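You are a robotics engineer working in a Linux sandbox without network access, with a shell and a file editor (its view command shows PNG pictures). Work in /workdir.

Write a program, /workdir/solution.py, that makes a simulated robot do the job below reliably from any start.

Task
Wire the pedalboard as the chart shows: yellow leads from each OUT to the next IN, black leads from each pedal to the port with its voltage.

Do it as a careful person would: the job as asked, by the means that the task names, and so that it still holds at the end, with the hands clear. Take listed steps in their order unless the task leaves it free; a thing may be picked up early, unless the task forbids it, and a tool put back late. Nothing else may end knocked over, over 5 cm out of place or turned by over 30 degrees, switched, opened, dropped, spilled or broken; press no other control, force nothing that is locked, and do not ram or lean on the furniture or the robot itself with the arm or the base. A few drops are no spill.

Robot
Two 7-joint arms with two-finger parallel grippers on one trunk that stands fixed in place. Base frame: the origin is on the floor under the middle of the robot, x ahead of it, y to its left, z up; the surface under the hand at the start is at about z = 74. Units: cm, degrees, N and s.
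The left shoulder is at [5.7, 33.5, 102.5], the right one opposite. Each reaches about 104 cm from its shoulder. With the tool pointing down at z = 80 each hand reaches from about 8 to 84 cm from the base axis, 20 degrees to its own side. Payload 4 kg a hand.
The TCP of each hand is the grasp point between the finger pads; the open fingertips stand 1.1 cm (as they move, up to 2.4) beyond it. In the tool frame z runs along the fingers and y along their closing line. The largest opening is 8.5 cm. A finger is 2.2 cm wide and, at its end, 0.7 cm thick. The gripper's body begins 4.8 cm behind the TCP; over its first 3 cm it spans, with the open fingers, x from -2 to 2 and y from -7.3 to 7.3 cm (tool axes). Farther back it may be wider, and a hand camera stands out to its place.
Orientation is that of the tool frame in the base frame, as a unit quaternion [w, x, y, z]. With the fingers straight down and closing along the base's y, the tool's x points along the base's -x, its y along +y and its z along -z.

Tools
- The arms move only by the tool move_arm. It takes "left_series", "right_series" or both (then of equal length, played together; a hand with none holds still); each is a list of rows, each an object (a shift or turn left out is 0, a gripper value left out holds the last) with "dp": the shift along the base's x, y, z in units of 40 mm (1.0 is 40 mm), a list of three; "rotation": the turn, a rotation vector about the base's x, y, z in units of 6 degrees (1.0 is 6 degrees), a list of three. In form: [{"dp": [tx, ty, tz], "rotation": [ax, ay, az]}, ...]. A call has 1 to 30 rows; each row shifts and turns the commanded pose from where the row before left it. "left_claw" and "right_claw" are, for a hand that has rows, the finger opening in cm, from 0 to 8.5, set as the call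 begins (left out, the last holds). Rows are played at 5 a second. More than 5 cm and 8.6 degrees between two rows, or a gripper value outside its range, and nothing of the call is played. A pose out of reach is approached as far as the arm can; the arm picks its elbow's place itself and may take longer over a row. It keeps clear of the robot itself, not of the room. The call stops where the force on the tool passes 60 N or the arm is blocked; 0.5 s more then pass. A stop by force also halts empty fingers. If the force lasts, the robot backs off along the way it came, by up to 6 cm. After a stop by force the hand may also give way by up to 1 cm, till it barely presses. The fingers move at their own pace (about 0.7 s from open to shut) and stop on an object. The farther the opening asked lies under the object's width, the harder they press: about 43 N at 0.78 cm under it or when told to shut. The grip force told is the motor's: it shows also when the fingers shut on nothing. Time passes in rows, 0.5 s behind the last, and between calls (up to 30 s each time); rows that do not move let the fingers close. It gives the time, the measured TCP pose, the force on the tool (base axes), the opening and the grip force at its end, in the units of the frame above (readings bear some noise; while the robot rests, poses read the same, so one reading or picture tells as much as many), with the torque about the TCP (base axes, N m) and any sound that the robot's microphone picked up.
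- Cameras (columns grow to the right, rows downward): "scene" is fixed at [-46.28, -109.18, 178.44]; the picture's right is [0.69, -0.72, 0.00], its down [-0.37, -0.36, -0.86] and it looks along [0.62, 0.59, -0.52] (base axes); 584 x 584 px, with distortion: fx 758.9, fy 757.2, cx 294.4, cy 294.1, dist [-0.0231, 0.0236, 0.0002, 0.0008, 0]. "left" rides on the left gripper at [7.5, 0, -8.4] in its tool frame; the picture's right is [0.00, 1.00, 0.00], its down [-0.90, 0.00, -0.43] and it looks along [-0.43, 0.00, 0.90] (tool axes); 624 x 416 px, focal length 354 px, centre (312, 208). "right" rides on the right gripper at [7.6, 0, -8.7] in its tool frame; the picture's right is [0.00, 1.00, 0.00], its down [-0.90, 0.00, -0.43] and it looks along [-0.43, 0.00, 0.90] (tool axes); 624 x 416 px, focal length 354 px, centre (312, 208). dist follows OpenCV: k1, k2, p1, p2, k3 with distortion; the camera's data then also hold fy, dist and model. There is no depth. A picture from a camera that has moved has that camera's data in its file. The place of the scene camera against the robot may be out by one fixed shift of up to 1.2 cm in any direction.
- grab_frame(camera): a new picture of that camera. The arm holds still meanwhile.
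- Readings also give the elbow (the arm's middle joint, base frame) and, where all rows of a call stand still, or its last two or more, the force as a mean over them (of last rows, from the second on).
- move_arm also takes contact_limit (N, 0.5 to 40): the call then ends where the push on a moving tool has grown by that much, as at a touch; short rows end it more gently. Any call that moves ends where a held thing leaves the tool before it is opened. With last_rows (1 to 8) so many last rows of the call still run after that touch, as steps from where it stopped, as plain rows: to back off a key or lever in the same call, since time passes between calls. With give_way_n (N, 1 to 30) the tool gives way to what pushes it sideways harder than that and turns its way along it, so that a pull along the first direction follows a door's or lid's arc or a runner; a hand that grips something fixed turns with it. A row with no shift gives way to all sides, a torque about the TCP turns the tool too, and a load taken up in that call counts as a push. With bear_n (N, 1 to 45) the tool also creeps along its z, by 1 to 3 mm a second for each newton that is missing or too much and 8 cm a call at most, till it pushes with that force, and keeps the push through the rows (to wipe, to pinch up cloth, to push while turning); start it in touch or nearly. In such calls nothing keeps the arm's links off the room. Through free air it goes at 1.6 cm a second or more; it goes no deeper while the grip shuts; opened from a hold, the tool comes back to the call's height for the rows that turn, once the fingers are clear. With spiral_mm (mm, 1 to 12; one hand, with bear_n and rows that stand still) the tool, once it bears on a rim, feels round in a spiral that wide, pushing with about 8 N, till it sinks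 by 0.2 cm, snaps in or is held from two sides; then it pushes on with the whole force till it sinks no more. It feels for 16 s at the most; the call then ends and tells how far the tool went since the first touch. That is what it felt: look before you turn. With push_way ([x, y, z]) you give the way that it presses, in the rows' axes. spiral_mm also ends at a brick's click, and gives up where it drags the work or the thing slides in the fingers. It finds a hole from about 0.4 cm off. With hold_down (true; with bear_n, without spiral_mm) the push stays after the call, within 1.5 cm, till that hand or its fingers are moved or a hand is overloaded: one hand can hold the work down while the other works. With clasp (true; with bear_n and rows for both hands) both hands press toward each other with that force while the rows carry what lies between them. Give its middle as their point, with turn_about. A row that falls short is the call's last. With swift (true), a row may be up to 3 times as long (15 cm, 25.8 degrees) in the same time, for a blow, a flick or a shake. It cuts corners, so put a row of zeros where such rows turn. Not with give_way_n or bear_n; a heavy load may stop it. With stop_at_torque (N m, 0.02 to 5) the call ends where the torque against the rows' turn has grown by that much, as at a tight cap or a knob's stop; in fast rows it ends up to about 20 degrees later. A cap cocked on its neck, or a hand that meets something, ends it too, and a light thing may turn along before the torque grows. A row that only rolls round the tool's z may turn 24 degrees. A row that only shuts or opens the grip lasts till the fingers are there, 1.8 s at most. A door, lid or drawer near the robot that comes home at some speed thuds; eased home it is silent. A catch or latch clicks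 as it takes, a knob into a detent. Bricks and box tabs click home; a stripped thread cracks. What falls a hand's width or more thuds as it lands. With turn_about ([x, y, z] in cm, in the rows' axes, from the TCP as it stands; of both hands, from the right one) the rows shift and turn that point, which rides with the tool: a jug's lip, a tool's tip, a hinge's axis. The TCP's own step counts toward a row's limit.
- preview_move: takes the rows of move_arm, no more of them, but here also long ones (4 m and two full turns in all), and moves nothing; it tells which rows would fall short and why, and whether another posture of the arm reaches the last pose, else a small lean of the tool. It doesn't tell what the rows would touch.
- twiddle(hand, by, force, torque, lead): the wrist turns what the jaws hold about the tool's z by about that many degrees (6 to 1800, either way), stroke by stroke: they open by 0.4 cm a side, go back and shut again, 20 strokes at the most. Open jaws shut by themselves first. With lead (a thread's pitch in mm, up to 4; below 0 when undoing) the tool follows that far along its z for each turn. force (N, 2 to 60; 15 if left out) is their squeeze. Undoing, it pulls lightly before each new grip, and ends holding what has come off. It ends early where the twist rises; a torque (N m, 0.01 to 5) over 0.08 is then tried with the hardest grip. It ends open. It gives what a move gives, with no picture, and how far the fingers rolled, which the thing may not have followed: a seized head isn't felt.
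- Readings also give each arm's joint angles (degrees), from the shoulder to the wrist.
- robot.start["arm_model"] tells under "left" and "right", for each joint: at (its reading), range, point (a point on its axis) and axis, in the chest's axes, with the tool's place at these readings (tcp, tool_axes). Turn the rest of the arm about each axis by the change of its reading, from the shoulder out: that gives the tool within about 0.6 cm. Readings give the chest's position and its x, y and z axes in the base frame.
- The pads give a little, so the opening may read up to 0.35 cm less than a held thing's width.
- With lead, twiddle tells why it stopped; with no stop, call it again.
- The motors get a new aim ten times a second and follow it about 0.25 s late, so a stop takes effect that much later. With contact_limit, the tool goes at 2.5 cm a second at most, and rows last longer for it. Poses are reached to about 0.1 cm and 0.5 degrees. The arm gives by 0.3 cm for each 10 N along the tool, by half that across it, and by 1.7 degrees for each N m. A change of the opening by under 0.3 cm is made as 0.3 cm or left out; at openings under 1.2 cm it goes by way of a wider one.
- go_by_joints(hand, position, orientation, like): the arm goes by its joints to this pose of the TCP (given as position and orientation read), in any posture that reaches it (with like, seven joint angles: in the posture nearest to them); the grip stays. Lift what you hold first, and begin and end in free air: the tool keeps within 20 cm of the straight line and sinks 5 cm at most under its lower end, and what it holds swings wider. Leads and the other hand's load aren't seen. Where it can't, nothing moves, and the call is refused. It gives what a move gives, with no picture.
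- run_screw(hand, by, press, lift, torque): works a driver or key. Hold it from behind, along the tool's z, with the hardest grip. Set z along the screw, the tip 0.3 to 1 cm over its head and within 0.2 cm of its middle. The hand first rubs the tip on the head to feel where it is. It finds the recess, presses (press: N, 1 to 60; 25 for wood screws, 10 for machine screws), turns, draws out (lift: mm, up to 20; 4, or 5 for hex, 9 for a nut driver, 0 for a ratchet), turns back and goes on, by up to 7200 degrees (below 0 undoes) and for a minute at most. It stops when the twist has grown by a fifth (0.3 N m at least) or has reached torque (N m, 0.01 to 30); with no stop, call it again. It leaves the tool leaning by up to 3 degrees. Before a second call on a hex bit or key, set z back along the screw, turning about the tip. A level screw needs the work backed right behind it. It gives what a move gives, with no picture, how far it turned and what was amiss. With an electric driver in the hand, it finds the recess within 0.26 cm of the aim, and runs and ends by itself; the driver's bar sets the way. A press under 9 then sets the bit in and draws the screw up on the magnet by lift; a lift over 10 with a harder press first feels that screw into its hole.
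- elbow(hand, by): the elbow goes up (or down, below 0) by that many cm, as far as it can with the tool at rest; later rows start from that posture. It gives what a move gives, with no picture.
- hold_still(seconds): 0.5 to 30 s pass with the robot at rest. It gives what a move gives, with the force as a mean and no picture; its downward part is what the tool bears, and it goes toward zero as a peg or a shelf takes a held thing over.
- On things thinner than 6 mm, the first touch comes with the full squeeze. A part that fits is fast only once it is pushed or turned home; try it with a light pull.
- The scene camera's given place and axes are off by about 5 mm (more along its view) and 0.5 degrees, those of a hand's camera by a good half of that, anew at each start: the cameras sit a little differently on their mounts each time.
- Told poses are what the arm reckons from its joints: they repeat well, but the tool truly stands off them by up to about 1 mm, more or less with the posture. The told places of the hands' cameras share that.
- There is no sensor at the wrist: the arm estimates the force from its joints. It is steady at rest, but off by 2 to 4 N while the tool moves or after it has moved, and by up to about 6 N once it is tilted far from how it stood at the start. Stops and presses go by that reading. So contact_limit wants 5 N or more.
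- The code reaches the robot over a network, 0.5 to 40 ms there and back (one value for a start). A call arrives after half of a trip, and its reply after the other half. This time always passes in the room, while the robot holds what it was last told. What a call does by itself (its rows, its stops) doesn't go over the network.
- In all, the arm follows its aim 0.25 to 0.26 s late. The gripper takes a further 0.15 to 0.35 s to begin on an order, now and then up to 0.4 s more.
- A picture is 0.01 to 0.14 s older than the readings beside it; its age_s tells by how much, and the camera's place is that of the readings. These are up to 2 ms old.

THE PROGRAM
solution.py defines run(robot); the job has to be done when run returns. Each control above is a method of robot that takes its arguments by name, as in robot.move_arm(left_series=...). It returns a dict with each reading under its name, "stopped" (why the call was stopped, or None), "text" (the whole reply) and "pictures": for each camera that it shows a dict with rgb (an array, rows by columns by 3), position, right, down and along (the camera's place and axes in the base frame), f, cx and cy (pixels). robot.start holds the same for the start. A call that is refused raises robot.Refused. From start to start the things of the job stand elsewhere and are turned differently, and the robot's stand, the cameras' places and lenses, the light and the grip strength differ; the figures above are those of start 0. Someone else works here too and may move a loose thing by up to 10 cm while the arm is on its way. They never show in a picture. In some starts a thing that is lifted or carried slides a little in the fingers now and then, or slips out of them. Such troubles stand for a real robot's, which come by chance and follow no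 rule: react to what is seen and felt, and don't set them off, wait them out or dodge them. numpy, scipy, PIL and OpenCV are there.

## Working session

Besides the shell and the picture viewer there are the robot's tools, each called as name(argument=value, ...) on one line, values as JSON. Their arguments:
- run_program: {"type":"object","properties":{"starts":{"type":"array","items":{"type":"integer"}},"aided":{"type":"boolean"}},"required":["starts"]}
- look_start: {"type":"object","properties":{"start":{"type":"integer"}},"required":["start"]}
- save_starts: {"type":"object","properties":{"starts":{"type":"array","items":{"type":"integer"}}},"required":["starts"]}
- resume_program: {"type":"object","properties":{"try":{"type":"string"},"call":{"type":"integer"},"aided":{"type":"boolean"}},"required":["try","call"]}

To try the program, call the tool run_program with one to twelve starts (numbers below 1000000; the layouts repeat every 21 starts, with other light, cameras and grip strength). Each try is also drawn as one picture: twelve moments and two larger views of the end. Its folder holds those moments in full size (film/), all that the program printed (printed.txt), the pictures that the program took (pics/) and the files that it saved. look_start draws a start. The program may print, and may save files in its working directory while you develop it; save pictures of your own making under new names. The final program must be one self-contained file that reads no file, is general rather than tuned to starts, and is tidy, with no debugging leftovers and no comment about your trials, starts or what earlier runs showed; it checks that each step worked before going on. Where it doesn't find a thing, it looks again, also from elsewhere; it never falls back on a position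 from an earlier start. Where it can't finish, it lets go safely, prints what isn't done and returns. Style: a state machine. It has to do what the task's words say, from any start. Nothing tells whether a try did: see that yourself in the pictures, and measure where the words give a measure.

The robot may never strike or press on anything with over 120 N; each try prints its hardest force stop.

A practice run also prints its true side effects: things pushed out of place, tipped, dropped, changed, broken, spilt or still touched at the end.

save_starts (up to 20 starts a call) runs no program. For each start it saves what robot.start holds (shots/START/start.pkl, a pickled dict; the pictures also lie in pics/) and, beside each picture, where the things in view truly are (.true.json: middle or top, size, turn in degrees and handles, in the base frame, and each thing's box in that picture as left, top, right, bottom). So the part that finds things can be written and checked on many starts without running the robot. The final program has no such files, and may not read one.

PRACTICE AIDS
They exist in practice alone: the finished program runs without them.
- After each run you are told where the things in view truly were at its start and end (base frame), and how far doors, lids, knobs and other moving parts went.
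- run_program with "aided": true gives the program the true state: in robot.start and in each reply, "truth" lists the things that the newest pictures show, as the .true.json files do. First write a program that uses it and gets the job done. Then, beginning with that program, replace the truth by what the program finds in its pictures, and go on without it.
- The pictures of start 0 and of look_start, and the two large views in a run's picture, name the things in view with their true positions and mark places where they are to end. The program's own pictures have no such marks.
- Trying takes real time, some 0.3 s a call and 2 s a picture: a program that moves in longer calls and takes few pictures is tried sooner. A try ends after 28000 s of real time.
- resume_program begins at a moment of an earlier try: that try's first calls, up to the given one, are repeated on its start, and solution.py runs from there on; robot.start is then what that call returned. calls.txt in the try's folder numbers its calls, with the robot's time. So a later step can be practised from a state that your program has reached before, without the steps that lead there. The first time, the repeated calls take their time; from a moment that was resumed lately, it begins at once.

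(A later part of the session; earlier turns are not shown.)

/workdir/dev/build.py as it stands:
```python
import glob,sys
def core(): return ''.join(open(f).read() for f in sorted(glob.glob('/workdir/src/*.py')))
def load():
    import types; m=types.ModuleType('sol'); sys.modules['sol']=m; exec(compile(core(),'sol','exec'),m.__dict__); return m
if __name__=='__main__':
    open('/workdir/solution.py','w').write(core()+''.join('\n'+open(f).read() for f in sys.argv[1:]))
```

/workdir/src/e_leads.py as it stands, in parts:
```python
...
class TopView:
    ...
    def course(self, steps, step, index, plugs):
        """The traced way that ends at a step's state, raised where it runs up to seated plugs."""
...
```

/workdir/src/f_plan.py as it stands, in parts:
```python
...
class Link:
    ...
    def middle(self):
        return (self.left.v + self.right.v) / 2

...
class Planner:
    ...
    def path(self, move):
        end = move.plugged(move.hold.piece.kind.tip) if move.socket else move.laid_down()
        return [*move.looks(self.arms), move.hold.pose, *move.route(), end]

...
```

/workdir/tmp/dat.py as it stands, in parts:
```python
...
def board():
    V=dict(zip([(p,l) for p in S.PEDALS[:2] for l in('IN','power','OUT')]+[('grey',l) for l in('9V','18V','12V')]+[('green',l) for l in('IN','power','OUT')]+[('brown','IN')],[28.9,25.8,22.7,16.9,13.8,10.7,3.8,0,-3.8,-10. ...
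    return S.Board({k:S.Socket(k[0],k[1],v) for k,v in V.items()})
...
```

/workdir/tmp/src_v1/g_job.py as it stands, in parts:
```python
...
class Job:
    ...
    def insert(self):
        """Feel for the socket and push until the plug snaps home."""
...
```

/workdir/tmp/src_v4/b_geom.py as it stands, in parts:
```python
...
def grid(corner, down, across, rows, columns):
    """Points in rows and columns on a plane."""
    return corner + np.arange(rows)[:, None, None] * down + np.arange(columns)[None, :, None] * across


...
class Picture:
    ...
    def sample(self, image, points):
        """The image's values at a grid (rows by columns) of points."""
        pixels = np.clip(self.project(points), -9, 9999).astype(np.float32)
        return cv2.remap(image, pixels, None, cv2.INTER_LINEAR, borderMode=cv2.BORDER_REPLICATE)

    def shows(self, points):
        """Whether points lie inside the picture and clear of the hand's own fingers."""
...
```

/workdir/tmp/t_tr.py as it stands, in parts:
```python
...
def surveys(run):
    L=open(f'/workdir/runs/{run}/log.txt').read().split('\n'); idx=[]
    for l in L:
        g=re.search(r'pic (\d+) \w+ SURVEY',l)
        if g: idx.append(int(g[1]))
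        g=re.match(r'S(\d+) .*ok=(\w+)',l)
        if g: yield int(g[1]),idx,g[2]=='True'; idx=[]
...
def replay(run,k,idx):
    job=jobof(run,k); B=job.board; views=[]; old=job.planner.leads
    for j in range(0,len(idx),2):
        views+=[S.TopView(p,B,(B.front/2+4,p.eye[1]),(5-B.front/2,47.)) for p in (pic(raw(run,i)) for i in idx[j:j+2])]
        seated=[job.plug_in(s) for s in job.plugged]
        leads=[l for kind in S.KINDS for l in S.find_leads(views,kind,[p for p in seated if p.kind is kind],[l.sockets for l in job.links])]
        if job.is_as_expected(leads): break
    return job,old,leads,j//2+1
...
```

```bash
cd /workdir; cat src/g_job.py
```

```text
# ---------------------------------------------------------------- the job

class State(Enum):
    POSTURE = auto()
    FIND_BOARD = auto()
    READ_SOCKETS = auto()
    READ_CHART = auto()
    SURVEY = auto()
    PLAN = auto()
    LOOK = auto()
    GRASP = auto()
    CARRY = auto()
    AIM = auto()
    ENTER = auto()
    FEEL = auto()
    SEAT = auto()
    WITHDRAW = auto()
    LAY_DOWN = auto()
    LET_GO = auto()
    UNHOOK = auto()
    INSPECT = auto()
    FINISH = auto()
    DONE = auto()


SOCKET_VIEWS = ((18, 0, 25, 32, 0), (21, -35, 25, 25, 0), (13, 0, 35, 24, 0), (14, 35, 25, 25, 0), (19, 0, 5, 28, 0),
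                (16, 0, 0, 28, -18))        # how far to the hand's side, then as viewpoint takes them
MOVE_BUDGET = 70
TIDY_BUDGET = 9                     # moves for one link after which other leads are left where they lie
SNAG_BUDGET = 8
SNAG_FORCE = 14.0                   # a move with or near a cable ends at this pull
HOME_STRETCH = 1.4                  # over this last part of its way a socket holds a plug straight
HOME_WITHIN = 0.4
HOME_FORCE = 22.0
ENTERED, STAYS_IN = 0.5, 1.1        # depths at which a tip is surely past the rim, and carries its plug


class Job:
    """The state machine: each state is a method that does one step, checks it and names the next state."""

    def __init__(self, robot):
        self.arms = Arms(robot)
        self.sockets = self.board = self.move = self.planner = None
        self.links = []
        self.plugged = {}           # for each socket with a plug in it, how far that is short of home
        self.doubtful = set()       # sockets to look at closely
        self.all_checked = False
        self.made = []              # all moves that were begun
        self.setbacks = []          # those that failed
        self.pulled = []            # sockets whose plug was taken out again
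        self.tried = []             # for each round of planning, the link that it served
        self.snags = []             # the hand of each snag
        self.last_down = {}         # for each hand, its last pose among the cables

    def run(self):
        state = State.POSTURE
        while state is not State.DONE:
            state = self.step(state)

    def step(self, state):
        try:
            return getattr(self, state.name.lower())()
        except Snagged as snag:
            self.snags.append(snag.hand)
            return State.UNHOOK

    @property
    def open_links(self):
        return [link for link in self.links if any(self.plugged.get(socket) != 0.0 for socket in link.sockets)]

    def kind_in(self, socket):
        return next(link.kind for link in self.links if socket in link.sockets)

    def plug_in(self, socket):
        return Plug.seated(self.kind_in(socket), socket, self.plugged[socket])

    def pictures_from(self, choices):
        """A picture by each hand from the first of its poses that it reaches."""
        paths = {}
        for hand, poses in choices.items():
            for pose in poses:
                if self.arms.within_reach(hand, pose):
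                    paths[hand] = [pose]
                    break
        if paths and not self.arms.move(paths):
            for hand, path in paths.items():
                self.arms.move({hand: path})
        return [self.arms.picture(hand) for hand in paths]

    def set_back(self, state=State.LET_GO):
        self.setbacks.append(self.made[-1])
        return state

    # ------------------------------------------------------------ getting to know the board

    def posture(self):
        for hand in HANDS:
            self.arms.take_work_posture(hand)
        return State.FIND_BOARD

    def find_board(self):
        pictures = []
        for yaw in (0.0, 35.0, -30.0, 70.0):
            pictures += self.pictures_from({hand: [Pose(np.array([42.0, SIDE[hand] * 24.0, 38.0]), SIDE[hand] * yaw, 22.0)]
                                            for hand in HANDS})
            frame = rough_board(pictures)
            if frame:
                self.arms.frames = {hand: Frame(frame.origin + ROUGH_TABLE_Z * UP, frame.yaw) for hand in HANDS}
                return State.READ_SOCKETS
        return State.FINISH

    def read_sockets(self):
        """Look at the boxes' fronts from several sides, which also calibrates the cameras."""
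        pictures = []
        for shift in (0.0, -6.0, 6.0):
            for v, yaw, tilt, distance, below in SOCKET_VIEWS:
                pictures += self.pictures_from({hand: [
                    viewpoint(np.array([0.0, SIDE[hand] * v + 2.0 + shift, SOCKET_H]), yaw, tilt + more / 2, distance + more, below)
                    for more in (0, 4, 8, 12)] for hand in HANDS})
            calibrate(self.arms, pictures)
            self.sockets = name_sockets(calibrate(self.arms, pictures))
            if self.sockets:
                self.board = Board(self.sockets)
                return State.READ_CHART
        return State.FINISH

    def read_chart(self):
        for aside, distance in ((12.0, 48.0), (4.0, 55.0), (20.0, 44.0)):
            for picture in self.pictures_from({hand: [
                    viewpoint(np.array([25.0, self.board.middle + SIDE[hand] * aside, 12.0]), -SIDE[hand] * 10.0, 34.0,
                              distance + more, below=9.0) for more in (0, 10)] for hand in HANDS}):
                chain = chart_row(picture)
                if chain and chain[-1] == AMP:
                    self.links = list_links(self.sockets, chain)
                    return State.SURVEY
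        return State.FINISH

    # ------------------------------------------------------------ seeing and deciding

    def survey(self):
        """Trace all leads from above, and from other places too while one is unclear."""
        pictures, views = [], []
        for shift in (0.0, 9.0, -12.0):
            new = self.pictures_from({hand: [Pose(np.array([u, self.board.middle + v + shift, 41.0]), 0.0, tilt)
                                             for u, tilt in ((-25.0, 8.0), (-30.0, 12.0), (-36.0, 17.0), (-43.0, 22.0))]
                                      for hand, v in (("left", 19.0), ("right", -27.0))})
            pictures += new
            if not self.board.edges_known and not self.board.find_edges(pictures):
                continue
            views += [TopView(picture, self.board, (self.board.front / 2 + 4.0, picture.eye[1]),
                              (5.0 - self.board.front / 2, 47.0)) for picture in new]
            seated = [self.plug_in(socket) for socket in self.plugged]
            leads = [lead for kind in KINDS for lead in find_leads(
                views, kind, [plug for plug in seated if plug.kind is kind], [link.sockets for link in self.links])]
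            self.planner = Planner(self.arms, self.board, leads, self.made, self.setbacks)
            if self.is_as_expected(leads):
                break
        return State.PLAN if views else State.FINISH

    def is_as_expected(self, leads):
        """Whether all leads were seen whole, and seated just where they were put."""
        expected = [link.sockets & set(self.plugged) for link in self.links]
        return (len(leads) == len(self.links) and all(plug.match for lead in leads for plug in lead.plugs)
                and all(sockets in [lead.sockets for lead in leads] for sockets in expected))

    def crossed_links(self):
        """Links whose sockets were seen to hold plugs of two different leads."""
        whole = [lead for lead in self.planner.leads if all(plug.match for plug in lead.plugs)]
        return [link for link in self.links if sum(bool(lead.sockets & link.sockets) for lead in whole) == 2]

    def proposals(self):
        """Moves, the most urgent first: put right what is in the sockets, then bring on the open links."""
        for socket, short in self.plugged.items():
            if short:
                stuck = sum(move.hold.piece.socket == socket for move in self.setbacks) > 1 + 2 * self.pulled.count(socket)
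                yield from self.planner.ranked(self.planner.in_socket(socket, pull_out=stuck), 6)
        for link in self.crossed_links():
            socket = [socket for socket in self.plugged if socket in link.sockets][-1]
            if self.pulled.count(socket) < 2:
                yield from self.planner.ranked(self.planner.in_socket(socket, pull_out=True), 6)
        links = self.open_links
        for first, link in enumerate(links):
            yield from self.planner.moves(links[first:], tidy=self.tried.count(link) <= TIDY_BUDGET)

    def plan(self):
        """Take the first proposal that the arms can follow; when there is none, check every socket once more."""
        self.tried.append(next(iter(self.open_links), None))
        if len(self.tried) > MOVE_BUDGET:
            return State.FINISH
        for move in self.proposals():
            hand, idle = move.hold.hand, other(move.hold.hand)
            if self.arms.prepare({hand: self.planner.path(move), idle: [self.arms.rest(idle)]}):
                self.move, self.all_checked = move, False
                self.made.append(move)
                return State.LOOK
        if self.all_checked:
            return State.FINISH
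        self.doubtful, self.all_checked = {socket for link in self.links for socket in link.sockets}, True
        return State.INSPECT

    # ------------------------------------------------------------ one move

    def look(self):
        """Measure a loose piece from two places; it may have been moved meanwhile."""
        hand, piece = self.move.hold.hand, self.move.hold.piece
        alongs = np.arange(-2.4, 2.5, 0.3) if isinstance(piece, Plug) else [0.0]
        views, sightings = [], []
        for index in range(2):
            paths = {hand: [self.move.holding(piece=piece).looks(self.arms)[index]], other(hand): [self.arms.rest(other(hand))]}
            if not self.arms.move(paths, **{hand + "_claw": self.move.hold.opening}):
                return self.set_back()
            if not piece.socket:
                views.append(TopView(self.arms.picture(hand), self.board, piece.middle, (9.0, 9.0), cell=0.06))
                piece = views[-1].search(piece, alongs, np.arange(-3.0, 3.1, 0.2), range(-24, 25, 8))
                sightings.append(piece)
                if piece.match < 0.65:
                    return self.set_back()
        if views:
            piece = fit_piece(triangulate(views, sightings), views)
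            if piece.middle[2] < piece.radius + 0.45 and piece.pitch > -8.0:
                piece = fit_piece(piece, views[1:], lying=True)
        for share in (0.0, 0.5, 1.0):
            move = self.move.holding(piece=piece, tilt=self.move.hold.tilt - share * piece.pitch * (-1 if self.move.hold.turn else 1))
            if piece.match > 0.7 and self.planner.is_clear(move, margin=0.05):
                self.move = move
                return State.GRASP
        return self.set_back()

    def grasp(self):
        """Lower the open fingers round the piece, feeling for the table, and shut them."""
        hold, arms = self.move.hold, self.arms
        arms.sounds.clear()
        if hold.piece.socket:
            self.doubtful.add(hold.piece.socket)
        if not self.follow([hold.backed_off(3.5), hold.pose.shifted(1.6 * UP)]):
            return self.set_back()
        on_table = hold.bite < BITE
        aim = hold.pose.shifted(-0.45 * on_table * UP)
        stopped = not arms.play({hold.hand: arms.rows(hold.hand, [aim], pace=0.2)}, contact_limit=6.0)
        height = arms.pose(hold.hand).place[2]
        if height > hold.pose.place[2] + 0.25:
            return self.set_back()
        if on_table:
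            arms.nudge(hold.hand, (TABLE_GAP + (0.0 if stopped else height - aim.place[2])) * UP)
        arms.grip(hold.hand, 0.0)
        return State.CARRY if self.is_held() else self.set_back()

    def is_held(self):
        width = 2 * self.move.hold.piece.radius
        return max(width - 0.3, 0.04) < self.arms.opening(self.move.hold.hand) < width + 0.2

    def follow(self, path):
        """Take the working hand along a path; False if something held it back."""
        return self.arms.move({self.move.hold.hand: path}, pace=2.5, contact_limit=SNAG_FORCE)

    def carry(self):
        hold = self.move.hold
        if hold.piece.socket and self.move.socket:
            return State.SEAT
        if hold.piece.socket:
            self.pulled.append(hold.piece.socket)
            if not self.back_out(hold.piece.socket):
                return self.set_back()
        arrived = self.follow(self.move.route())
        if not self.is_held():
            return self.set_back()
        if arrived:
            return State.AIM if self.move.socket else State.LAY_DOWN
        here = hold.held(self.arms.pose(hold.hand))
        place = here.middle + min(gap(hold.piece.middle, here.middle), 4.0) * unit(lifted(hold.piece.middle - here.middle, 0.0))
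        self.move = Move(hold, [(place + min(-9.0 - place[0], 0.0) * INWARD, wrap(here.yaw, hold.piece.yaw))])
        self.follow(self.move.route()[-1:])
        return self.set_back(State.LAY_DOWN)

    def aim(self):
        """See where the plug sits in the fingers now, and bring its tip before the socket's mouth."""
        hold, arms = self.move.hold, self.arms
        self.move = self.move.holding(slide=slide_of(hold.held(arms.pose(hold.hand)), arms.picture(hold.hand)))
        self.doubtful.add(self.move.socket)
        arrived = arms.move({hold.hand: [self.move.plugged(-0.6)]}, pace=0.6)
        return State.ENTER if arrived and self.is_held() else State.WITHDRAW

    def tip(self):
        """Where the held plug's tip is; its u is its depth in the socket."""
        return self.move.hold.riding(self.move.hold.piece.tip, self.arms.pose(self.move.hold.hand))

    def push(self, depth, force):
        """Push the plug to a depth against a force at most, and ease off again."""
        arms, hand = self.arms, self.move.hold.hand
        way, start = depth + ARM_GIVE * force - self.tip()[0], arms.pose(hand).place[0]
        if way > 0.0 and arms.nudge(hand, way * INWARD, math.ceil(way / 0.25), contact_limit=force):
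            arms.nudge(hand, (arms.pose(hand).place[0] - start - way) * INWARD)

    def rock(self, sway, force):
        """Rock the plug about its tip while pushing, which frees one that is wedged."""
        hold, tip, pose = self.move.hold, self.tip(), self.arms.pose(self.move.hold.hand)
        leans = [replace(pose, yaw=pose.yaw + 1.5 * aside, tilt=pose.tilt + sway * up)
                 for aside, up in ((0, -1), (1, -0.5), (1, 0.5), (0, 1), (-1, 0.5), (-1, -0.5), (0, -1), (0, 0))]
        self.arms.press(hold.hand, force, [hold.placing(hold.piece.tip, tip, lean) for lean in leans])

    def back_out(self, socket):
        """Draw the held plug straight back from a socket; False if it stays in."""
        for _ in range(3):
            way = self.tip()[0] + STANDOFF
            if way < 0.4:
                self.plugged.pop(socket, None)
                return True
            self.arms.nudge(self.move.hold.hand, -way * INWARD, math.ceil(way / 0.4), contact_limit=30.0)
        return False

    def enter(self):
        """Push the tip into the socket's mouth; a power plug's is so short that only the snap tells it is in."""
        if self.move.hold.piece.kind is PATCH:
            self.push(ENTERED + 0.4, 10.0)
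            return State.SEAT if self.tip()[0] > ENTERED else State.FEEL
        self.push(POWER.tip, HOME_FORCE)
        if self.arms.heard("snap"):
            return self.seated()
        return State.FEEL if sum(move.socket == self.move.socket for move in self.setbacks) > 2 else State.WITHDRAW

    def feel(self):
        """Feel round for the mouth with a tip that has met the rim."""
        self.arms.press(self.move.hold.hand, 9.0, spiral_mm=4.5)
        return State.SEAT if self.is_held() and ("sank" in self.arms.stop or self.tip()[0] > ENTERED) else State.WITHDRAW

    def seat(self):
        """Push until the plug snaps home; a long tip gently where it could wedge, and rocking it where it sticks."""
        socket, kind = self.move.socket, self.move.hold.piece.kind
        straight = kind.tip - HOME_STRETCH
        for sway in (0.0, 2.5, 4.5, 6.5) if kind is PATCH else (0.0,):
            if sway:
                self.rock(*((sway, 11.0) if self.tip()[0] < straight else (2.5, 18.0)))
            if self.tip()[0] < straight:
                self.push(straight, 14.0)
            if self.tip()[0] > straight - 0.1:
                self.push(kind.tip, HOME_FORCE)
            if self.arms.heard("snap"):
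                return self.seated()
            if not self.is_held():
                break
        if kind is POWER or self.tip()[0] < STAYS_IN:
            return State.WITHDRAW
        self.plugged[socket] = float(np.clip(kind.tip - self.tip()[0], HOME_WITHIN, kind.tip))
        return self.set_back()

    def seated(self):
        self.plugged[self.move.socket] = 0.0
        return State.LET_GO

    def withdraw(self):
        """Take a plug that did not go in back to a free place on the table."""
        self.arms.ease_off(self.move.hold.hand)
        if not (self.back_out(self.move.socket) and self.is_held()):
            return self.set_back()
        _, self.move = self.planner.withdrawal(self.move.hold, self.move.socket)
        self.follow(self.move.route()[1:])
        return self.set_back(State.LAY_DOWN)

    def lay_down(self):
        hold = self.move.hold
        pose = self.arms.pose(hold.hand)
        self.follow([pose.shifted((LAY_H - hold.held(pose).middle[2]) * UP)])
        return State.LET_GO

    def let_go(self):
        hold, arms = self.move.hold, self.arms
        arms.ease_off(hold.hand)
        if arms.opening(hold.hand) < hold.opening - 0.3:
            arms.grip(hold.hand, hold.opening - 0.1)
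        pose = self.last_down[hold.hand] = arms.pose(hold.hand)
        self.follow([pose.shifted(3.0 * UP - 0.4 * INWARD), pose.shifted(7.0 * UP - 1.5 * INWARD)])
        if arms.stop:
            raise Snagged(hold.hand)
        if arms.heard("pop"):
            self.doubtful.update(self.plugged)
        return State.INSPECT if self.doubtful else State.SURVEY

    def unhook(self):
        """Free a hand that has caught a cable: give the cable slack, open wide and leave it to one side."""
        hand = self.snags[-1]
        if hand not in self.last_down or len(self.snags) > SNAG_BUDGET:
            return State.FINISH
        (u, v, _), yaw = self.last_down[hand].place, self.last_down[hand].yaw
        low = Pose(np.array([min(u, -10.0), v, 8.0]), yaw)
        way = heading(wrap(2.0 * yaw) / 2.0) * (-5.0 if len(self.snags) % 2 else 3.0)
        self.doubtful.update(self.plugged)
        self.arms.move({hand: [low]}, pace=2.0, contact_limit=25.0)
        self.arms.grip(hand, 7.0)
        self.arms.move({hand: [low.shifted(way), low.shifted(way).at_height(28.0)]}, contact_limit=SNAG_FORCE)
        if self.arms.stop:
            raise Snagged(hand)
        return self.set_back(State.INSPECT if self.doubtful else State.SURVEY)

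    def inspect(self):
        """Look closely at a doubtful socket: is it empty, or how far is its plug in?"""
        socket = max(self.doubtful, key=lambda socket: socket.v)
        self.doubtful.remove(socket)
        hand = min(HANDS, key=lambda hand: self.planner.strain(hand, 20.0, socket)
                   + 0.02 * np.linalg.norm(self.arms.pose(hand).place - socket.mouth))
        snapped, shorts, hole = self.plugged.pop(socket, None) == 0.0, [], False
        for aside in (0.0, 6.0, -6.0):
            poses = [viewpoint(socket.mouth - 1.5 * INWARD, 0.0, tilt, 24.0, below=10.0).shifted(aside * LEFTWARD)
                     for tilt in (12.0, 20.0, 28.0, 36.0)]
            pose = next((pose for pose in poses if self.arms.within_reach(hand, pose)), poses[-1])
            self.arms.move({hand: [pose], other(hand): [self.arms.rest(other(hand))]})
            picture = self.arms.picture(hand)
            hole |= any(abs(sighting.v - socket.v) < 0.4 for sighting in sight_sockets(picture))
            match, short = plug_in(TopView(picture, self.board, socket.mouth - 4.0 * INWARD, (7.0, 9.0), cell=0.06),
                                   self.kind_in(socket), socket)
            shorts += [short] * bool(match > 0.85)
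            if len(shorts) > (hole or not snapped) or (hole and not shorts and match < 0.6):
                break
        if len(shorts) > hole:          # two views tell a plug that is part way in from one that lies under the socket
            short = float(np.mean(shorts))
            self.plugged[socket] = 0.0 if snapped and short < HOME_WITHIN else max(short, 0.2)
        elif snapped and not hole:
            self.plugged[socket] = 0.0
        return State.INSPECT if self.doubtful else State.SURVEY

    def finish(self):
        if len(self.snags) <= SNAG_BUDGET:
            self.arms.move({hand: [self.arms.rest(hand)] for hand in HANDS})
        if not self.links:
            print("Not done: the board, its sockets or the chart could not be read; nothing was wired.")
        for link in self.open_links:
            print(f"Not done: {link}.")
        for link in self.crossed_links() if self.planner else []:
            print(f"Not done: {link}; these sockets hold different leads.")
        return State.DONE


def run(robot):
    Job(robot).run()
```

```bash
cd /workdir; python3 dev/build.py dev/spy.py; (python3 tmp/t_tr.py 019_start48 019_start32 019_start24 019_start26 019_start28 019_start29 > tmp/tr_a.txt 2>&1 &) ; (python3 tmp/t_tr.py 019_start34 019_start35 019_start38 019_start39 019_start42 019_start51 > tmp/tr_b.txt 2>&1 &); sleep 5; echo started
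```

```text
started
```

```bash
cd /workdir; sleep 420; cat tmp/tr_a.txt tmp/tr_b.txt
```

```text
48 S 12 p 77 was False now True rounds 1 | b[-15,-21 -6,9?] => b[-15,-21 -14,8]
48 S 13 p 85 was False now True rounds 1 | b[-16,-46 -22,-11?] => b[-15,-16 -16,-46]
48 S 14 p 92 was False now True rounds 1 | b[-16,-46 -27,-14?] => b[-15,-16 -16,-46]
48 S 15 p 99 was False now True rounds 1 | b[-16,-46 -22,-11?] => b[-15,-16 -16,-46]
48 S 16 p 106 was False now True rounds 1 | b[-6,-11 -16,-46] b[-15,-16 -16,-53?] => b[-15,-16 -16,-46] b[-6,-11 -13,-47]
48 S 17 p 116 was False now False rounds 3 | b[-16,-46 -22,-11?] => b[-15,-16 -16,-46] b[-2,32 -15,3?]
48 S 18 p 124 was False now True rounds 1 | b[-16,-46 -26,-13?] => b[-15,-16 -16,-46]
48 S 19 p 132 was False now True rounds 1 | b[-16,-46 -14,-10?] => b[-15,-16 -16,-46]
48 S 20 p 142 was False now True rounds 1 | b[-16,-46 -22,-11?] => b[-15,-16 -16,-46]
48 S 21 p 149 was False now True rounds 1 | b[-16,-46 -14,-10?] => b[-15,-16 -16,-46]
48 S 22 p 157 was False now True rounds 1 | b[-16,-46 -22,-11?] => b[-15,-16 -16,-46]
48 S 23 p 164 was False now True rounds 1 | b[-16,-46 -27,-14?] => b[-15,-16 -16,-46]
48 S 24 p 171 was False now True rounds 1 | b[-16,-46 -27,-14?] => b[-15,-16 -16,-46]
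48 S 25 p 178 was False now True rounds 1 | b[-16,-46 -22,-11?] => b[-15,-16 -16,-46]
48 S 26 p 186 was False now True rounds 1 | b[-11,-49 -22,-14?] => b[-15,-20 -11,-49]
48 S 27 p 193 was False now True rounds 1 | b[-11,-49 -22,-14?] => b[-15,-20 -11,-49]
48 S 28 p 200 was False now True rounds 1 | b[-11,-49 -22,-14?] => b[-15,-20 -11,-49]
48 S 29 p 207 was False now True rounds 1 | b[-11,-49 -22,-14?] => b[-15,-20 -11,-49]
48 S 30 p 214 was False now True rounds 1 | b[-11,-49 -22,-14?] => b[-15,-20 -11,-49]
48 S 31 p 221 was False now True rounds 1 | b[-10,-49 -22,-14?] => b[-15,-20 -10,-49]
48 S 32 p 228 was False now True rounds 1 | b[-11,-49 -22,-14?] => b[-15,-20 -11,-49]
48 S 33 p 235 was False now True rounds 1 | b[-11,-49 -22,-14?] => b[-15,-20 -11,-49]
48 S 34 p 242 was False now True rounds 1 | b[-11,-49 -22,-14?] => b[-15,-20 -11,-49]
48 S 35 p 249 was False now True rounds 1 | b[-10,-49 -22,-14?] => b[-15,-20 -10,-49]
48 S 36 p 256 was False now True rounds 1 | b[-11,-49 -22,-14?] => b[-15,-20 -11,-49]
48 S 37 p 263 was False now True rounds 1 | b[-11,-49 -22,-14?] => b[-15,-20 -11,-49]
48 S 38 p 270 was False now True rounds 1 | b[-11,-49 -22,-14?] => b[-15,-20 -11,-49]
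48 S 39 p 277 was False now True rounds 1 | b[-11,-49 -22,-14?] => b[-15,-20 -11,-49]
48 S 40 p 284 was False now True rounds 1 | b[-11,-49 -22,-14?] => b[-15,-20 -11,-49]
48 S 41 p 291 was False now True rounds 1 | b[-11,-49 -27,-17?] => b[-15,-20 -11,-49]
48 S 42 p 299 was False now True rounds 1 | b[-11,-49 -22,-14?] => b[-15,-20 -11,-49]
48 S 43 p 306 was False now True rounds 1 | b[-11,-49 -22,-14?] => b[-15,-20 -11,-49]
48 S 44 p 313 was False now True rounds 1 | b[-11,-48 -22,-14?] => b[-15,-20 -11,-48]
48 S 45 p 320 was False now True rounds 1 | b[-11,-49 -22,-14?] => b[-15,-20 -11,-49]
48 S 46 p 327 was False now True rounds 1 | b[-11,-49 -22,-14?] => b[-15,-20 -11,-49]
019_start48 47
32 S 2 p 24 was True now True rounds 1 | y[-5,10 -6,43] => y[-6,43 -5,22]
32 S 11 p 65 was False now False rounds 3 |  => b[-5,-33 -9,4?]
32 S 12 p 73 was False now False rounds 3 |  => b[-5,-33 -9,4?]
32 S 13 p 81 was False now False rounds 3 |  => b[-5,-33 -9,4?]
019_start32 34
019_start24 17
019_start26 28
019_start28 23
29 S 14 p 85 was False now False rounds 3 |  => y[-8,-31 -5,-64?]
29 S 15 p 95 was False now False rounds 3 |  => y[-8,-31 -5,-64?]
29 S 16 p 105 was False now False rounds 3 |  => y[-8,-31 -6,-64?]
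019_start29 23
34 S 0 p 16 was False now False rounds 3 |  => y[-16,39 -16,6?] b[-16,-3 -18,-40?]
34 S 1 p 24 was False now False rounds 3 | b[-16,-3 -18,-40?] => y[-16,39 -16,6?] b[-16,-3 -8,-34]
34 S 2 p 32 was False now True rounds 3 | y[-16,39 -16,6?] b[-16,-3 -18,-40?] => y[-16,39 -9,12] b[-16,-3 -8,-34]
34 S 3 p 40 was False now True rounds 2 | y[-16,39 -16,6?] b[-16,-3 -18,-40?] => y[-16,39 -9,12] b[-16,-3 -8,-34]
34 S 4 p 48 was False now False rounds 3 | y[-3,4 -9,36?] b[-16,-3 -18,-40?] => y[-3,4 -9,13] y[-16,39 -16,6?] b[-16,-3 -8,-34]
34 S 5 p 56 was False now False rounds 3 | y[-9,7 -10,40] y[-16,38 -16,6?] b[-16,-3 -17,-40?] => y[-10,40 -10,12] y[-9,7 -16,38] y[-4,-2 -11,30?] b[-16,-3 -8,-35]
34 S 6 p 64 was False now False rounds 3 | b[-16,-3 -18,-40?] => y[-4,-2 -11,30?] y[-16,38 -16,6?] b[-16,-3 -8,-34]
34 S 7 p 72 was False now False rounds 3 | y[-10,40 -9,7] y[-16,38 -16,6?] b[-16,-3 -18,-40?] => y[-10,40 -10,12] y[-9,7 -16,38] y[-4,-2 -11,30?] b[-16,-3 -8,-34]
34 S 8 p 80 was False now False rounds 3 | b[-16,-3 -18,-40?] => y[-16,39 -16,6?] b[-16,-3 -8,-34]
34 S 9 p 90 was False now True rounds 2 | y[-14,15 -3,-14?] y[-16,39 -16,6?] b[-16,-3 -18,-40?] => y[-14,15 -16,6] y[-8,-32 -7,-43] b[-16,-3 -8,-34]
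34 S 10 p 98 was False now False rounds 3 | y[-16,39 -16,6?] y[-15,15 -4,-14?] => y[-16,39 -15,15] y[-16,7 -15,3] b[-16,-3 -18,-40?]
34 S 11 p 106 was False now False rounds 3 | y[-16,39 -16,6?] y[-15,17 -4,-14?] => y[-16,39 -15,17] y[-8,-34 -7,-38] b[-16,-3 -18,-40?]
34 S 12 p 114 was False now True rounds 3 | y[-15,17 -4,-14?] b[-16,-3 -18,-40?] => y[-15,17 -11,-2] y[-7,-43 -8,-34] b[-16,-3 -8,-34]
34 S 13 p 122 was False now True rounds 3 | y[-15,17 -4,-14?] y[-16,38 -16,6?] b[-16,-3 -17,-40?] => y[-15,17 -16,38] y[-8,-34 -7,-27] b[-16,-3 -9,-31]
34 S 14 p 130 was False now True rounds 2 | y[-15,15 1,-8?] b[-16,-3 -18,-40?] => y[-15,15 -10,-3] y[-7,-39 -8,-34] b[-16,-3 -9,-31]
34 S 15 p 138 was False now True rounds 1 | y[-15,14 1,-8?] y[-7,-27 -5,-60?] b[-16,-3 -18,-40?] => y[-15,14 -10,-4] y[-7,-39 -7,-43] b[-16,-3 -9,-31]
34 S 16 p 146 was False now True rounds 2 | y[-15,14 1,-9?] b[-16,-3 -18,-40?] => y[-15,14 -9,-6] y[-7,-39 -8,-34] b[-16,-3 -9,-31]
34 S 17 p 154 was False now False rounds 3 | b[-16,-3 -18,-40?] => y[-7,-39 -7,-42] y[-15,17 -3,-13?] b[-16,-3 -9,-31]
34 S 18 p 162 was False now True rounds 1 | y[-16,39 -13,6?] y[-15,17 -4,-14?] b[-16,-3 -17,-40?] => y[-16,39 -15,17] y[-7,-39 -8,-35] b[-16,-3 -9,-31]
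34 S 19 p 170 was False now True rounds 2 | y[-16,39 -14,6?] y[-15,16 -5,-15?] b[-16,-3 -18,-40?] => y[-16,39 -15,16] y[-7,-42 -8,-34] b[-16,-3 -9,-31]
34 S 20 p 178 was False now True rounds 3 | b[-16,-3 -18,-40?] => y[-7,-38 -7,-43] b[-16,-3 -9,-31]
34 S 21 p 188 was False now True rounds 2 | b[-16,-3 -17,-40?] => y[-7,-39 -8,-35] b[-16,-3 -9,-31]
34 S 22 p 196 was False now False rounds 3 | b[-16,-3 -18,-40?] => y[-16,39 -17,6?] b[-16,-3 -10,-31]
34 S 23 p 204 was False now True rounds 1 | y[-1,-11 -2,12] b[-16,-3 -18,-40?] => y[-2,12 -8,-7] y[-7,-39 -8,-35] b[-16,-3 -10,-31]
34 S 24 p 212 was False now False rounds 3 | b[-16,-3 -18,-40?] => y[-16,39 -17,6?] b[-16,-3 -9,-31]
34 S 25 p 220 was False now True rounds 2 | y[-1,-11 -0,13?] b[-16,-3 -18,-40?] => y[-8,-3 -8,-9] b[-16,-3 -9,-31]
34 S 26 p 227 was False now True rounds 1 | y[-9,18 -5,-14?] b[-16,-3 -18,-40?] => y[-9,18 -9,1] y[-7,-39 -7,-43] b[-16,-3 -9,-31]
34 S 27 p 235 was False now False rounds 3 | b[-16,-3 -18,-40?] => y[-16,39 -17,6?] b[-16,-3 -9,-31]
34 S 28 p 245 was False now True rounds 2 | b[-16,-3 -18,-40?] => y[-7,-35 -7,-43] b[-16,-3 -9,-31]
34 S 29 p 253 was False now True rounds 1 | b[-16,-3 -18,-40?] => y[-7,-39 -7,-42] b[-16,-3 -9,-30]
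34 S 30 p 263 was False now False rounds 3 | b[-16,-3 -17,-40?] => y[-16,39 -18,6?] b[-16,-3 -9,-31]
34 S 31 p 281 was False now False rounds 3 | b[-16,-3 -18,-40?] => y[-16,39 -17,6?] b[-16,-3 -9,-31]
019_start34 32
019_start35 20
019_start38 21
019_start39 23
42 S 3 p 28 was True now True rounds 1 | b[-4,-18 -10,-54] => b[-10,-54 -5,-32]
42 S 4 p 38 was False now True rounds 1 | b[-3,-16 -2,-53] b[-10,-54 -3,-18?] => b[-3,-53 -5,-26] b[-3,-16 -10,-54]
42 S 5 p 48 was True now True rounds 1 | b[-3,-53 -3,-16] b[-10,-54 -4,-18] => b[-3,-53 -5,-26] b[-3,-16 -10,-54]
42 S 6 p 58 was False now False rounds 3 | b[-3,-53 -3,-16?] b[-10,-54 -3,-18?] => b[-3,-53 -10,-54]
```

```bash
cd /workdir; cat tmp/t_look2.py; cat tmp/sv.py; cat dev/spy.py
```

```text
"""why LOOK failed: replays the LOOK pictures of each failed LOOK"""
import sys,re,types; sys.path.insert(0,'/workdir/tmp')
from dat import *
from t_look import truth
from dataclasses import replace
def jobof(run,k):
    D=pickle.load(open(f'/workdir/runs/{run}/s{k:03d}.pkl','rb'))
    st={'arm_model':D['arm_model'],'chest position':D['chest']}
    job=S.Job(types.SimpleNamespace(start=st)); a=job.arms
    a.frames={h:S.Frame(np.array(o),y) for h,(o,y) in D['frames'].items()}; a.mounts=D['mounts']
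    job.sockets={k:S.Socket(k[0],l,v) for k,(l,v) in D['sockets'].items()}; B=job.board=S.Board(job.sockets); B.front,B.left,B.right=D['edges']; B.edges_known=True
    job.links=S.list_links(job.sockets,['red','blue','green','brown'])
    so=lambda k:k and next(s for s in job.sockets.values() if (s.box,s.label)==tuple(k))
    job.plugged={so(k):x for k,x in D['plugged'].items()}
    K={k.name:k for k in S.KINDS}
    leads=[S.Lead(K[l['plugs'][0]['kind']],[S.Plug(K[p['kind']],p['middle'],p['yaw'],p['pitch'],p['match'],so(p['socket'])) for p in l['plugs']],l['course']) for l in D['leads']]
    job.tried=[None if i is None else job.links[i] for i in D['tried']]
    job.planner=S.Planner(a,B,leads,job.made,job.setbacks); job.D=D
    return job
def survey_before(run,m):
    L=open(f'/workdir/runs/{run}/log.txt').read().split('\n')
    i=next((i for i,l in enumerate(L) if l.startswith(f'MOVE {m} ')),len(L)-1); j=max(k for k in range(i) if re.match(r'S\d+ ',L[k])); return int(L[j].split()[0][1:])
if __name__=='__main__':
  for run in sys.argv[1:]:
    T=open(f'runs/{run}/log.txt').read().split('MOVE ')[1:]
    for t in T:
        if 'LOOK -> LET_GO' not in t: continue
        g=re.match(r'(\d+) (\w+) (\w+) (Plug|Piece)\((\S+) (\S+) (\S+) y(\S+) p.*?tilt(\S+) turn(\S+) roll(\S+)',t)
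        if not g: continue
        P=[int(x) for x in re.findall(r'pic (\d+)',t[:t.index('LOOK -> LET_GO')])]; job=jobof(run,survey_before(run,int(g[1])))
        kind=S.PATCH if g[3]=='yellow' else S.POWER; piece=getattr(S,g[4])(kind,np.array([float(g[5]),float(g[6]),float(g[7])]),float(g[8])); p0=piece
        views=[];si=[]
        for i in P:
            views.append(S.TopView(pic(raw(run,i)),job.board,piece.middle,(9.,9.),cell=0.06)); piece=views[-1].search(piece,np.arange(-2.4,2.5,.3) if g[4]=='Plug' else [0.0],np.arange(-3,3.1,.2),range(-24,25,8)); si.append(piece)
        s='%s/%s %s %s search %s'%(run[14-5:],g[1],g[4],p0.middle.round(1),[round(float(x.match),2) for x in si])
        if len(P)==2:
            f=S.fit_piece(S.triangulate(views,si),views); s+=' free %s y%.0f p%.0f m%.2f'%(f.middle.round(2),f.yaw,f.pitch,f.match)
            if f.middle[2]<f.radius+0.45 and f.pitch>-8: f=S.fit_piece(f,views[1:],lying=True); s+=' flat m%.2f'%f.match
            h=S.Hold(g[2],f,float(g[9]),float(g[10]),float(g[11])); s+=' gap %.2f reach %.1f'%(S.hand_gap(h.pose,h.opening,job.board.skin).min(),job.arms.slack(g[2],h.pose.place,h.pose.axes[:,2]))
            tr=truth(views[1].picture,f) if g[4]=='Plug' else None
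            if tr: s+=' TRUE %s h%.2f p%d'%(tr[0].round(2)[:2],tr[3],tr[2])
        print(s,P)
"""sv.py run:move,move ... : stitched top views of the survey BEFORE each move, with the traced leads and the move"""
import sys,re; sys.path.insert(0,'/workdir/tmp')
from dat import *
ims=[]
for a in sys.argv[1:]:
    run,ms=a.split(':'); L=open(f'/workdir/runs/{run}/log.txt').read().split('\n')
    for m in ms.split(','):
        i=next((i for i,l in enumerate(L) if l.startswith(f'MOVE {m} ')),len(L)-1); j=max(k for k in range(i) if re.match(r'S\d+ ',L[k])); n=int(L[j].split()[0][1:])
        k=j-1; idx=[]
        while not re.match(r'(LET_GO|INSPECT|READ_CHART|PLAN) ->',L[k]):
            g=re.search(r'pic (\d+) \w+ SURVEY',L[k]); idx+=[int(g[1])] if g else []; k-=1
        P=[pic(raw(run,x)) for x in sorted(idx)[:2]]; D=pickle.load(open(f'/workdir/runs/{run}/s{n:03d}.pkl','rb')); v0=D['sockets']['grey','18V'][1]
        c=1/6.2; pts=S.grid(np.array([5,v0+60,0.4]),-c*S.INWARD,-c*S.LEFTWARD,int(34/c),int(124/c)); im=np.zeros(pts.shape[:2]+(3,),np.float32)
        for p in P:
            sel=(p.shows(pts)&((pts[...,1]>v0-4)==(p.hand=='left')))|(p.shows(pts)&(im.sum(-1)==0)); im[sel]=p.sample(p.rgb,pts)[sel]
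        im=np.ascontiguousarray(im[...,::-1].astype(np.uint8)); C=lambda p:(int((v0+60-p[1])/c),int((5-p[0])/c))
        for q,l in enumerate(D['leads']):
            col=[(255,0,0),(0,150,0),(0,0,255)][q%3]
            for p in l['course'][::2]: cv2.circle(im,C(p),1,col,-1)
            for p in l['plugs']: cv2.circle(im,C(p['middle']),9 if p['match'] else 4,col,1)
        g=re.match(r'MOVE.*?\((\S+) (\S+) .*',L[i])
        if g:
            st=re.findall(r'\((\S+) (\S+) y\S+\)',L[i]); path=[(float(g[1]),float(g[2]))]+[(float(a),float(b)) for a,b in st]
            for a,b in zip(path,path[1:]): cv2.arrowedLine(im,C(a),C(b),(255,0,255),1,tipLength=5/max(np.hypot(*np.subtract(C(a),C(b))),5))
        cv2.putText(im,run.split('start')[1]+':'+m+' p%d'%min(idx),(4,14),0,.5,(255,0,255),2); ims.append(im)
while len(ims)%2: ims.append(ims[0]*0)
cv2.imwrite('/workdir/tmp/v.png',np.vstack([np.hstack(ims[i:i+2]) for i in range(0,len(ims),2)]))

import pickle as _pickle, time as _time, traceback as _tb
_LOG = open('log.txt', 'a', buffering=1)
def log(*a): print(*a, file=_LOG)
np.set_printoptions(suppress=True, linewidth=250, precision=2)
class Spy:
    """Development wrapper: logs calls and saves pictures."""
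    def __init__(s, robot):
        s.r = robot; s.start = robot.start; s.Refused = robot.Refused; s.n = 0; s.c = 0; s.last = dict(robot.start); s.arms = None; s.tag = ''
    def __getattr__(s, name):
        def call(**kw):
            try: rep = getattr(s.r, name)(**kw)
            except s.Refused as e: log('   REFUSED', name, str(e)[:200]); s.c += 1; raise
            s.c += 1
            if name == 'preview_move':
                if 'fall short' in rep['text']: log('   #%d preview:' % s.c, rep['text'][:230].replace('\n', ' '))
                return rep
            s.last.update(rep)
            if name == 'grab_frame':
                cam = kw['camera']; d = dict(rep['pictures'][cam]); d.update(cam=cam, tag=s.tag, call=s.c, truth=rep.get('truth'), reading={k: v for k, v in s.last.items() if k.startswith(('left_', 'right_'))})
                if s.arms and cam != 'scene':
                    f = s.arms.frames[cam]; d.update(frame=(f.origin.copy(), f.yaw), mount=s.arms.mounts[cam].copy())
                _pickle.dump(d, open('p%03d.pkl' % s.n, 'wb')); log('   #%d pic %d %s %s' % (s.c, s.n, cam, s.tag), [l for l in rep['text'].split('\n') if l.startswith('heard')] or ''); s.n += 1
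                return rep
            out = '   #%d t=%.1f %s' % (s.c, rep['time'], name[:4])
            for h in HANDS:
                if h + '_series' in kw or kw.get('hand') == h:
                    w, x, y, z = rep[h + '_orientation']; f = s.arms.frames[h]
                    p = Pose.of(f.local(rep[h + '_position']), f.axes @ Rotation.from_quat([x, y, z, w]).as_matrix())
                    out += ' %s%s %s op%.2f F%s q%s' % (h[0], p.place.round(2), p.angles.round().astype(int), rep[h + '_opening'], np.round(np.array(rep[h + '_force']) @ f.axes.T).astype(int), np.round(rep[h + '_joint angles']).astype(int))
            extra = [l for l in rep['text'].split('\n') if 'joints allow' not in l and not l.startswith(('left_', 'right_', 'chest', 'time', 'stopped', 'stops so far'))]
            log('   ' + ' '.join(out.split()).replace('[ ', '['), {k: v for k, v in kw.items() if k in ('contact_limit', 'bear_n', 'by')} or '', ('STOP ' + rep['stopped'])[:150] if rep['stopped'] else '', extra or '')
            return rep
        return call
def _pc(p): return '%s(%s y%.0f p%.0f m%.2f)' % (type(p).__name__ if not getattr(p, 'socket', None) else str(p.socket), ' '.join('%.2f' % x for x in p.middle), p.yaw, p.pitch, p.match)
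def _mv(m): return '%s %s %s tilt%.0f turn%.0f roll%.0f -> %s %s' % (m.hold.hand, m.hold.piece.kind.name, _pc(m.hold.piece), m.hold.tilt, m.hold.turn, m.hold.roll, m.socket or 'lay', ' '.join('(%.0f %.0f y%.0f)' % (p[0], p[1], y) for p, y in m.stations))
def _dump(job):
    P = lambda p: dict(kind=p.kind.name, middle=p.middle, yaw=p.yaw, pitch=p.pitch, match=p.match, socket=p.socket and (p.socket.box, p.socket.label))
    return dict(sockets={k: (s.label, s.v) for k, s in job.sockets.items()} if job.sockets else None, edges=job.board and (job.board.front, job.board.left, job.board.right), plugged={(s.box, s.label): float(x) for s, x in job.plugged.items()},
                leads=job.planner and [dict(plugs=[P(p) for p in l.plugs], course=l.course) for l in job.planner.leads], frames={h: (f.origin, f.yaw) for h, f in job.arms.frames.items()}, mounts=job.arms.mounts,
                arm_model=job.arms.robot.start['arm_model'], chest=job.arms.robot.start['chest position'], n=job.arms.robot.n, call=job.arms.robot.c, tried=[l and job.links.index(l) for l in job.tried])
class DevJob(Job):
    surveys = 0
    def step(self, state):
        spy = self.arms.robot; spy.tag = state.name; nb = len(self.setbacks); t = _time.process_time()
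        if (_time.time() - T0 > DEV_LIMIT or len(self.made) > 45) and state is State.PLAN: log('TIME LIMIT'); print('DEV TIME LIMIT'); return State.FINISH
        nxt = super().step(state)
        log('%s -> %s cpu %.1f %s' % (state.name, nxt.name, _time.process_time() - t, 'SETBACK' if len(self.setbacks) > nb else ''))
        if state is State.READ_SOCKETS and self.sockets: log('sockets', [(s.label, round(float(s.v), 2)) for s in self.sockets.values()], self.arms.frames, self.arms.mounts)
        if state is State.SURVEY and self.planner:
            log('S%d edges %s ok=%s' % (self.surveys, np.round([self.board.front, self.board.left, self.board.right], 1), self.is_as_expected(self.planner.leads)))
            for l in self.planner.leads:
                if len(l.sockets) < 2: log('     ', l.kind.name, *map(_pc, l.plugs))
            _pickle.dump(_dump(self), open('s%03d.pkl' % self.surveys, 'wb')); self.surveys += 1
        if state is State.PLAN and nxt is State.LOOK: log('MOVE %d' % len(self.tried), _mv(self.move))
        if state is State.INSPECT: log('   plugged', {str(s): round(float(x), 2) for s, x in self.plugged.items() if x}, len(self.plugged))
        if state is State.AIM: log('   slide %.2f' % self.move.hold.slide)
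        if state in (State.ENTER, State.FEEL, State.SEAT): log('   depth %.2f' % self.tip()[0])
        if state is State.WITHDRAW: log('   withdraw', _mv(self.move))
        if state is State.LOOK: log('   seen', _pc(self.move.hold.piece))
        return nxt
DEV_PICS, DEV_LIMIT, T0 = True, 3600, _time.time()
def run(robot):
    spy = Spy(robot); job = DevJob(spy); spy.arms = job.arms
    try: job.run()
    except Exception: log(_tb.format_exc()); print(_tb.format_exc()[-600:])
    print('moves', len(job.tried), 'setbacks', len(job.setbacks), 'plugged', len(job.plugged), 'open', len(job.open_links), 'sim %.0f' % spy.last['time'], 'wall %.0f' % (_time.time() - T0))
```

```bash
cd /workdir; cat > tmp/t_show.py <<'EOF'
"""t_show.py run:k,k : replays surveys with the current code and draws the result"""
import sys; sys.path.insert(0,'/workdir/tmp')
from t_tr import *
ims=[]
for a in sys.argv[1:]:
    run,ks=a.split(':'); SV={k:idx for k,idx,ok in surveys(run)}
    for k in map(int,ks.split(',')):
        idx=SV[k]; job,old,leads,r=replay(run,k,idx)
        P=[pic(raw(run,x)) for x in idx[:2]]; v0=job.board.middle
        c=1/7.5; pts=S.grid(np.array([5,v0+60,0.4]),-c*S.INWARD,-c*S.LEFTWARD,int(30/c),int(124/c)); im=np.zeros(pts.shape[:2]+(3,),np.float32)
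        for p in P:
            sel=(p.shows(pts)&((pts[...,1]>v0-4)==(p.hand=='left')))|(p.shows(pts)&(im.sum(-1)==0)); im[sel]=p.sample(p.rgb,pts)[sel]
        im=np.ascontiguousarray(im[...,::-1].astype(np.uint8)); C=lambda p:(int((v0+60-p[1])/c),int((5-p[0])/c))
        for q,l in enumerate(leads):
            col=[(255,0,0),(0,150,0),(0,0,255)][q%3]
            for p in l.course[::2]: cv2.circle(im,C(p),1,col,-1)
            for p in l.plugs: cv2.circle(im,C(p.middle),11 if p.match else 4,col,1)
            print(run,k,l.kind.name,[(p.middle[:2].round().tolist(),round(float(p.match),2)) for p in l.plugs],len(l.course))
        cv2.putText(im,'%s S%d'%(run[9:],k),(4,14),0,.5,(255,0,255),2); ims.append(im)
cv2.imwrite('/workdir/tmp/v.png',np.vstack(ims))
EOF
python3 tmp/t_show.py 019_start32:2 019_start42:3,4,6 019_start48:12,17
```

```text
019_start32 2 yellow [([-12.0, 40.0], 0.99), ([-13.0, 8.0], 0.98)] 29
019_start32 2 yellow [([-4.0, 1.0], 0.98), ([-3.0, 33.0], 0.98)] 29
019_start32 2 yellow [([-6.0, 43.0], 0.98), ([-5.0, 22.0], 0.71)] 30
019_start32 2 black [([-18.0, -7.0], 0.96), ([-15.0, -44.0], 0.96)] 33
019_start32 2 black [([-5.0, -33.0], 0.96), ([-9.0, 4.0], 0.92)] 33
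019_start32 2 black [([-5.0, -23.0], 0.89), ([-16.0, -58.0], 0.96)] 33
019_start42 3 yellow [([-18.0, 6.0], 0.95), ([-16.0, 39.0], 0.97)] 29
019_start42 3 yellow [([-6.0, 41.0], 0.98), ([-8.0, 8.0], 0.98)] 29
019_start42 3 yellow [([-8.0, -26.0], 0.89), ([-9.0, -59.0], 0.96)] 29
019_start42 3 black [([-15.0, -54.0], 0.95), ([-10.0, -18.0], 0.96)] 33
019_start42 3 black [([-3.0, -16.0], 0.81), ([-3.0, -53.0], 0.96)] 33
019_start42 3 black [([-10.0, -54.0], 0.87), ([-5.0, -32.0], 0.74)] 35
019_start42 4 yellow [([-14.0, 12.0], 0.97), ([-2.0, -12.0], 1.0)] 32
019_start42 4 yellow [([-16.0, 38.0], 0.97), ([-18.0, 6.0], 0.94)] 29
019_start42 4 yellow [([-9.0, -59.0], 0.97), ([-8.0, -26.0], 0.89)] 29
019_start42 4 black [([-10.0, -18.0], 0.95), ([-15.0, -54.0], 0.95)] 33
019_start42 4 black [([-3.0, -53.0], 0.96), ([-5.0, -26.0], 0.73)] 35
019_start42 4 black [([-3.0, -16.0], 0.82), ([-10.0, -54.0], 0.87)] 35
019_start42 6 yellow [([-2.0, 10.0], 1.0), ([-2.0, -12.0], 1.0)] 32
019_start42 6 yellow [([-16.0, 40.0], 0.97), ([-2.0, 16.0], 1.0)] 31
019_start42 6 yellow [([-9.0, -59.0], 0.97), ([-8.0, -26.0], 0.97)] 29
019_start42 6 black [([-10.0, -18.0], 0.95), ([-15.0, -54.0], 0.95)] 33
019_start42 6 black [([-3.0, -53.0], 0.95), ([-10.0, -54.0], 0.89)] 35
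019_start48 12 yellow [([-2.0, -5.0], 1.0), ([-2.0, 17.0], 1.0)] 32
019_start48 12 yellow [([-2.0, 29.0], 1.0), ([-2.0, 23.0], 1.0)] 32
019_start48 12 yellow [([-9.0, -16.0], 0.97), ([-11.0, -49.0], 0.97)] 29
019_start48 12 black [([-2.0, 6.0], 1.0), ([-2.0, -8.0], 1.0)] 35
019_start48 12 black [([-15.0, -21.0], 0.95), ([-14.0, 8.0], 0.83)] 34
019_start48 12 black [([-6.0, -11.0], 0.93), ([-13.0, -47.0], 0.8)] 33
019_start48 17 yellow [([-2.0, -5.0], 1.0), ([-2.0, 17.0], 1.0)] 32
019_start48 17 yellow [([-2.0, 23.0], 1.0), ([-2.0, 29.0], 1.0)] 33
019_start48 17 yellow [([-10.0, -28.0], 0.97), ([-15.0, 5.0], 0.96)] 29
019_start48 17 black [([-2.0, 6.0], 1.0), ([-2.0, -8.0], 1.0)] 35
019_start48 17 black [([-15.0, -16.0], 0.94), ([-16.0, -46.0], 0.94)] 31
019_start48 17 black [([-2.0, 32.0], 1.0), ([-15.0, 3.0], 0.0)] 33
```

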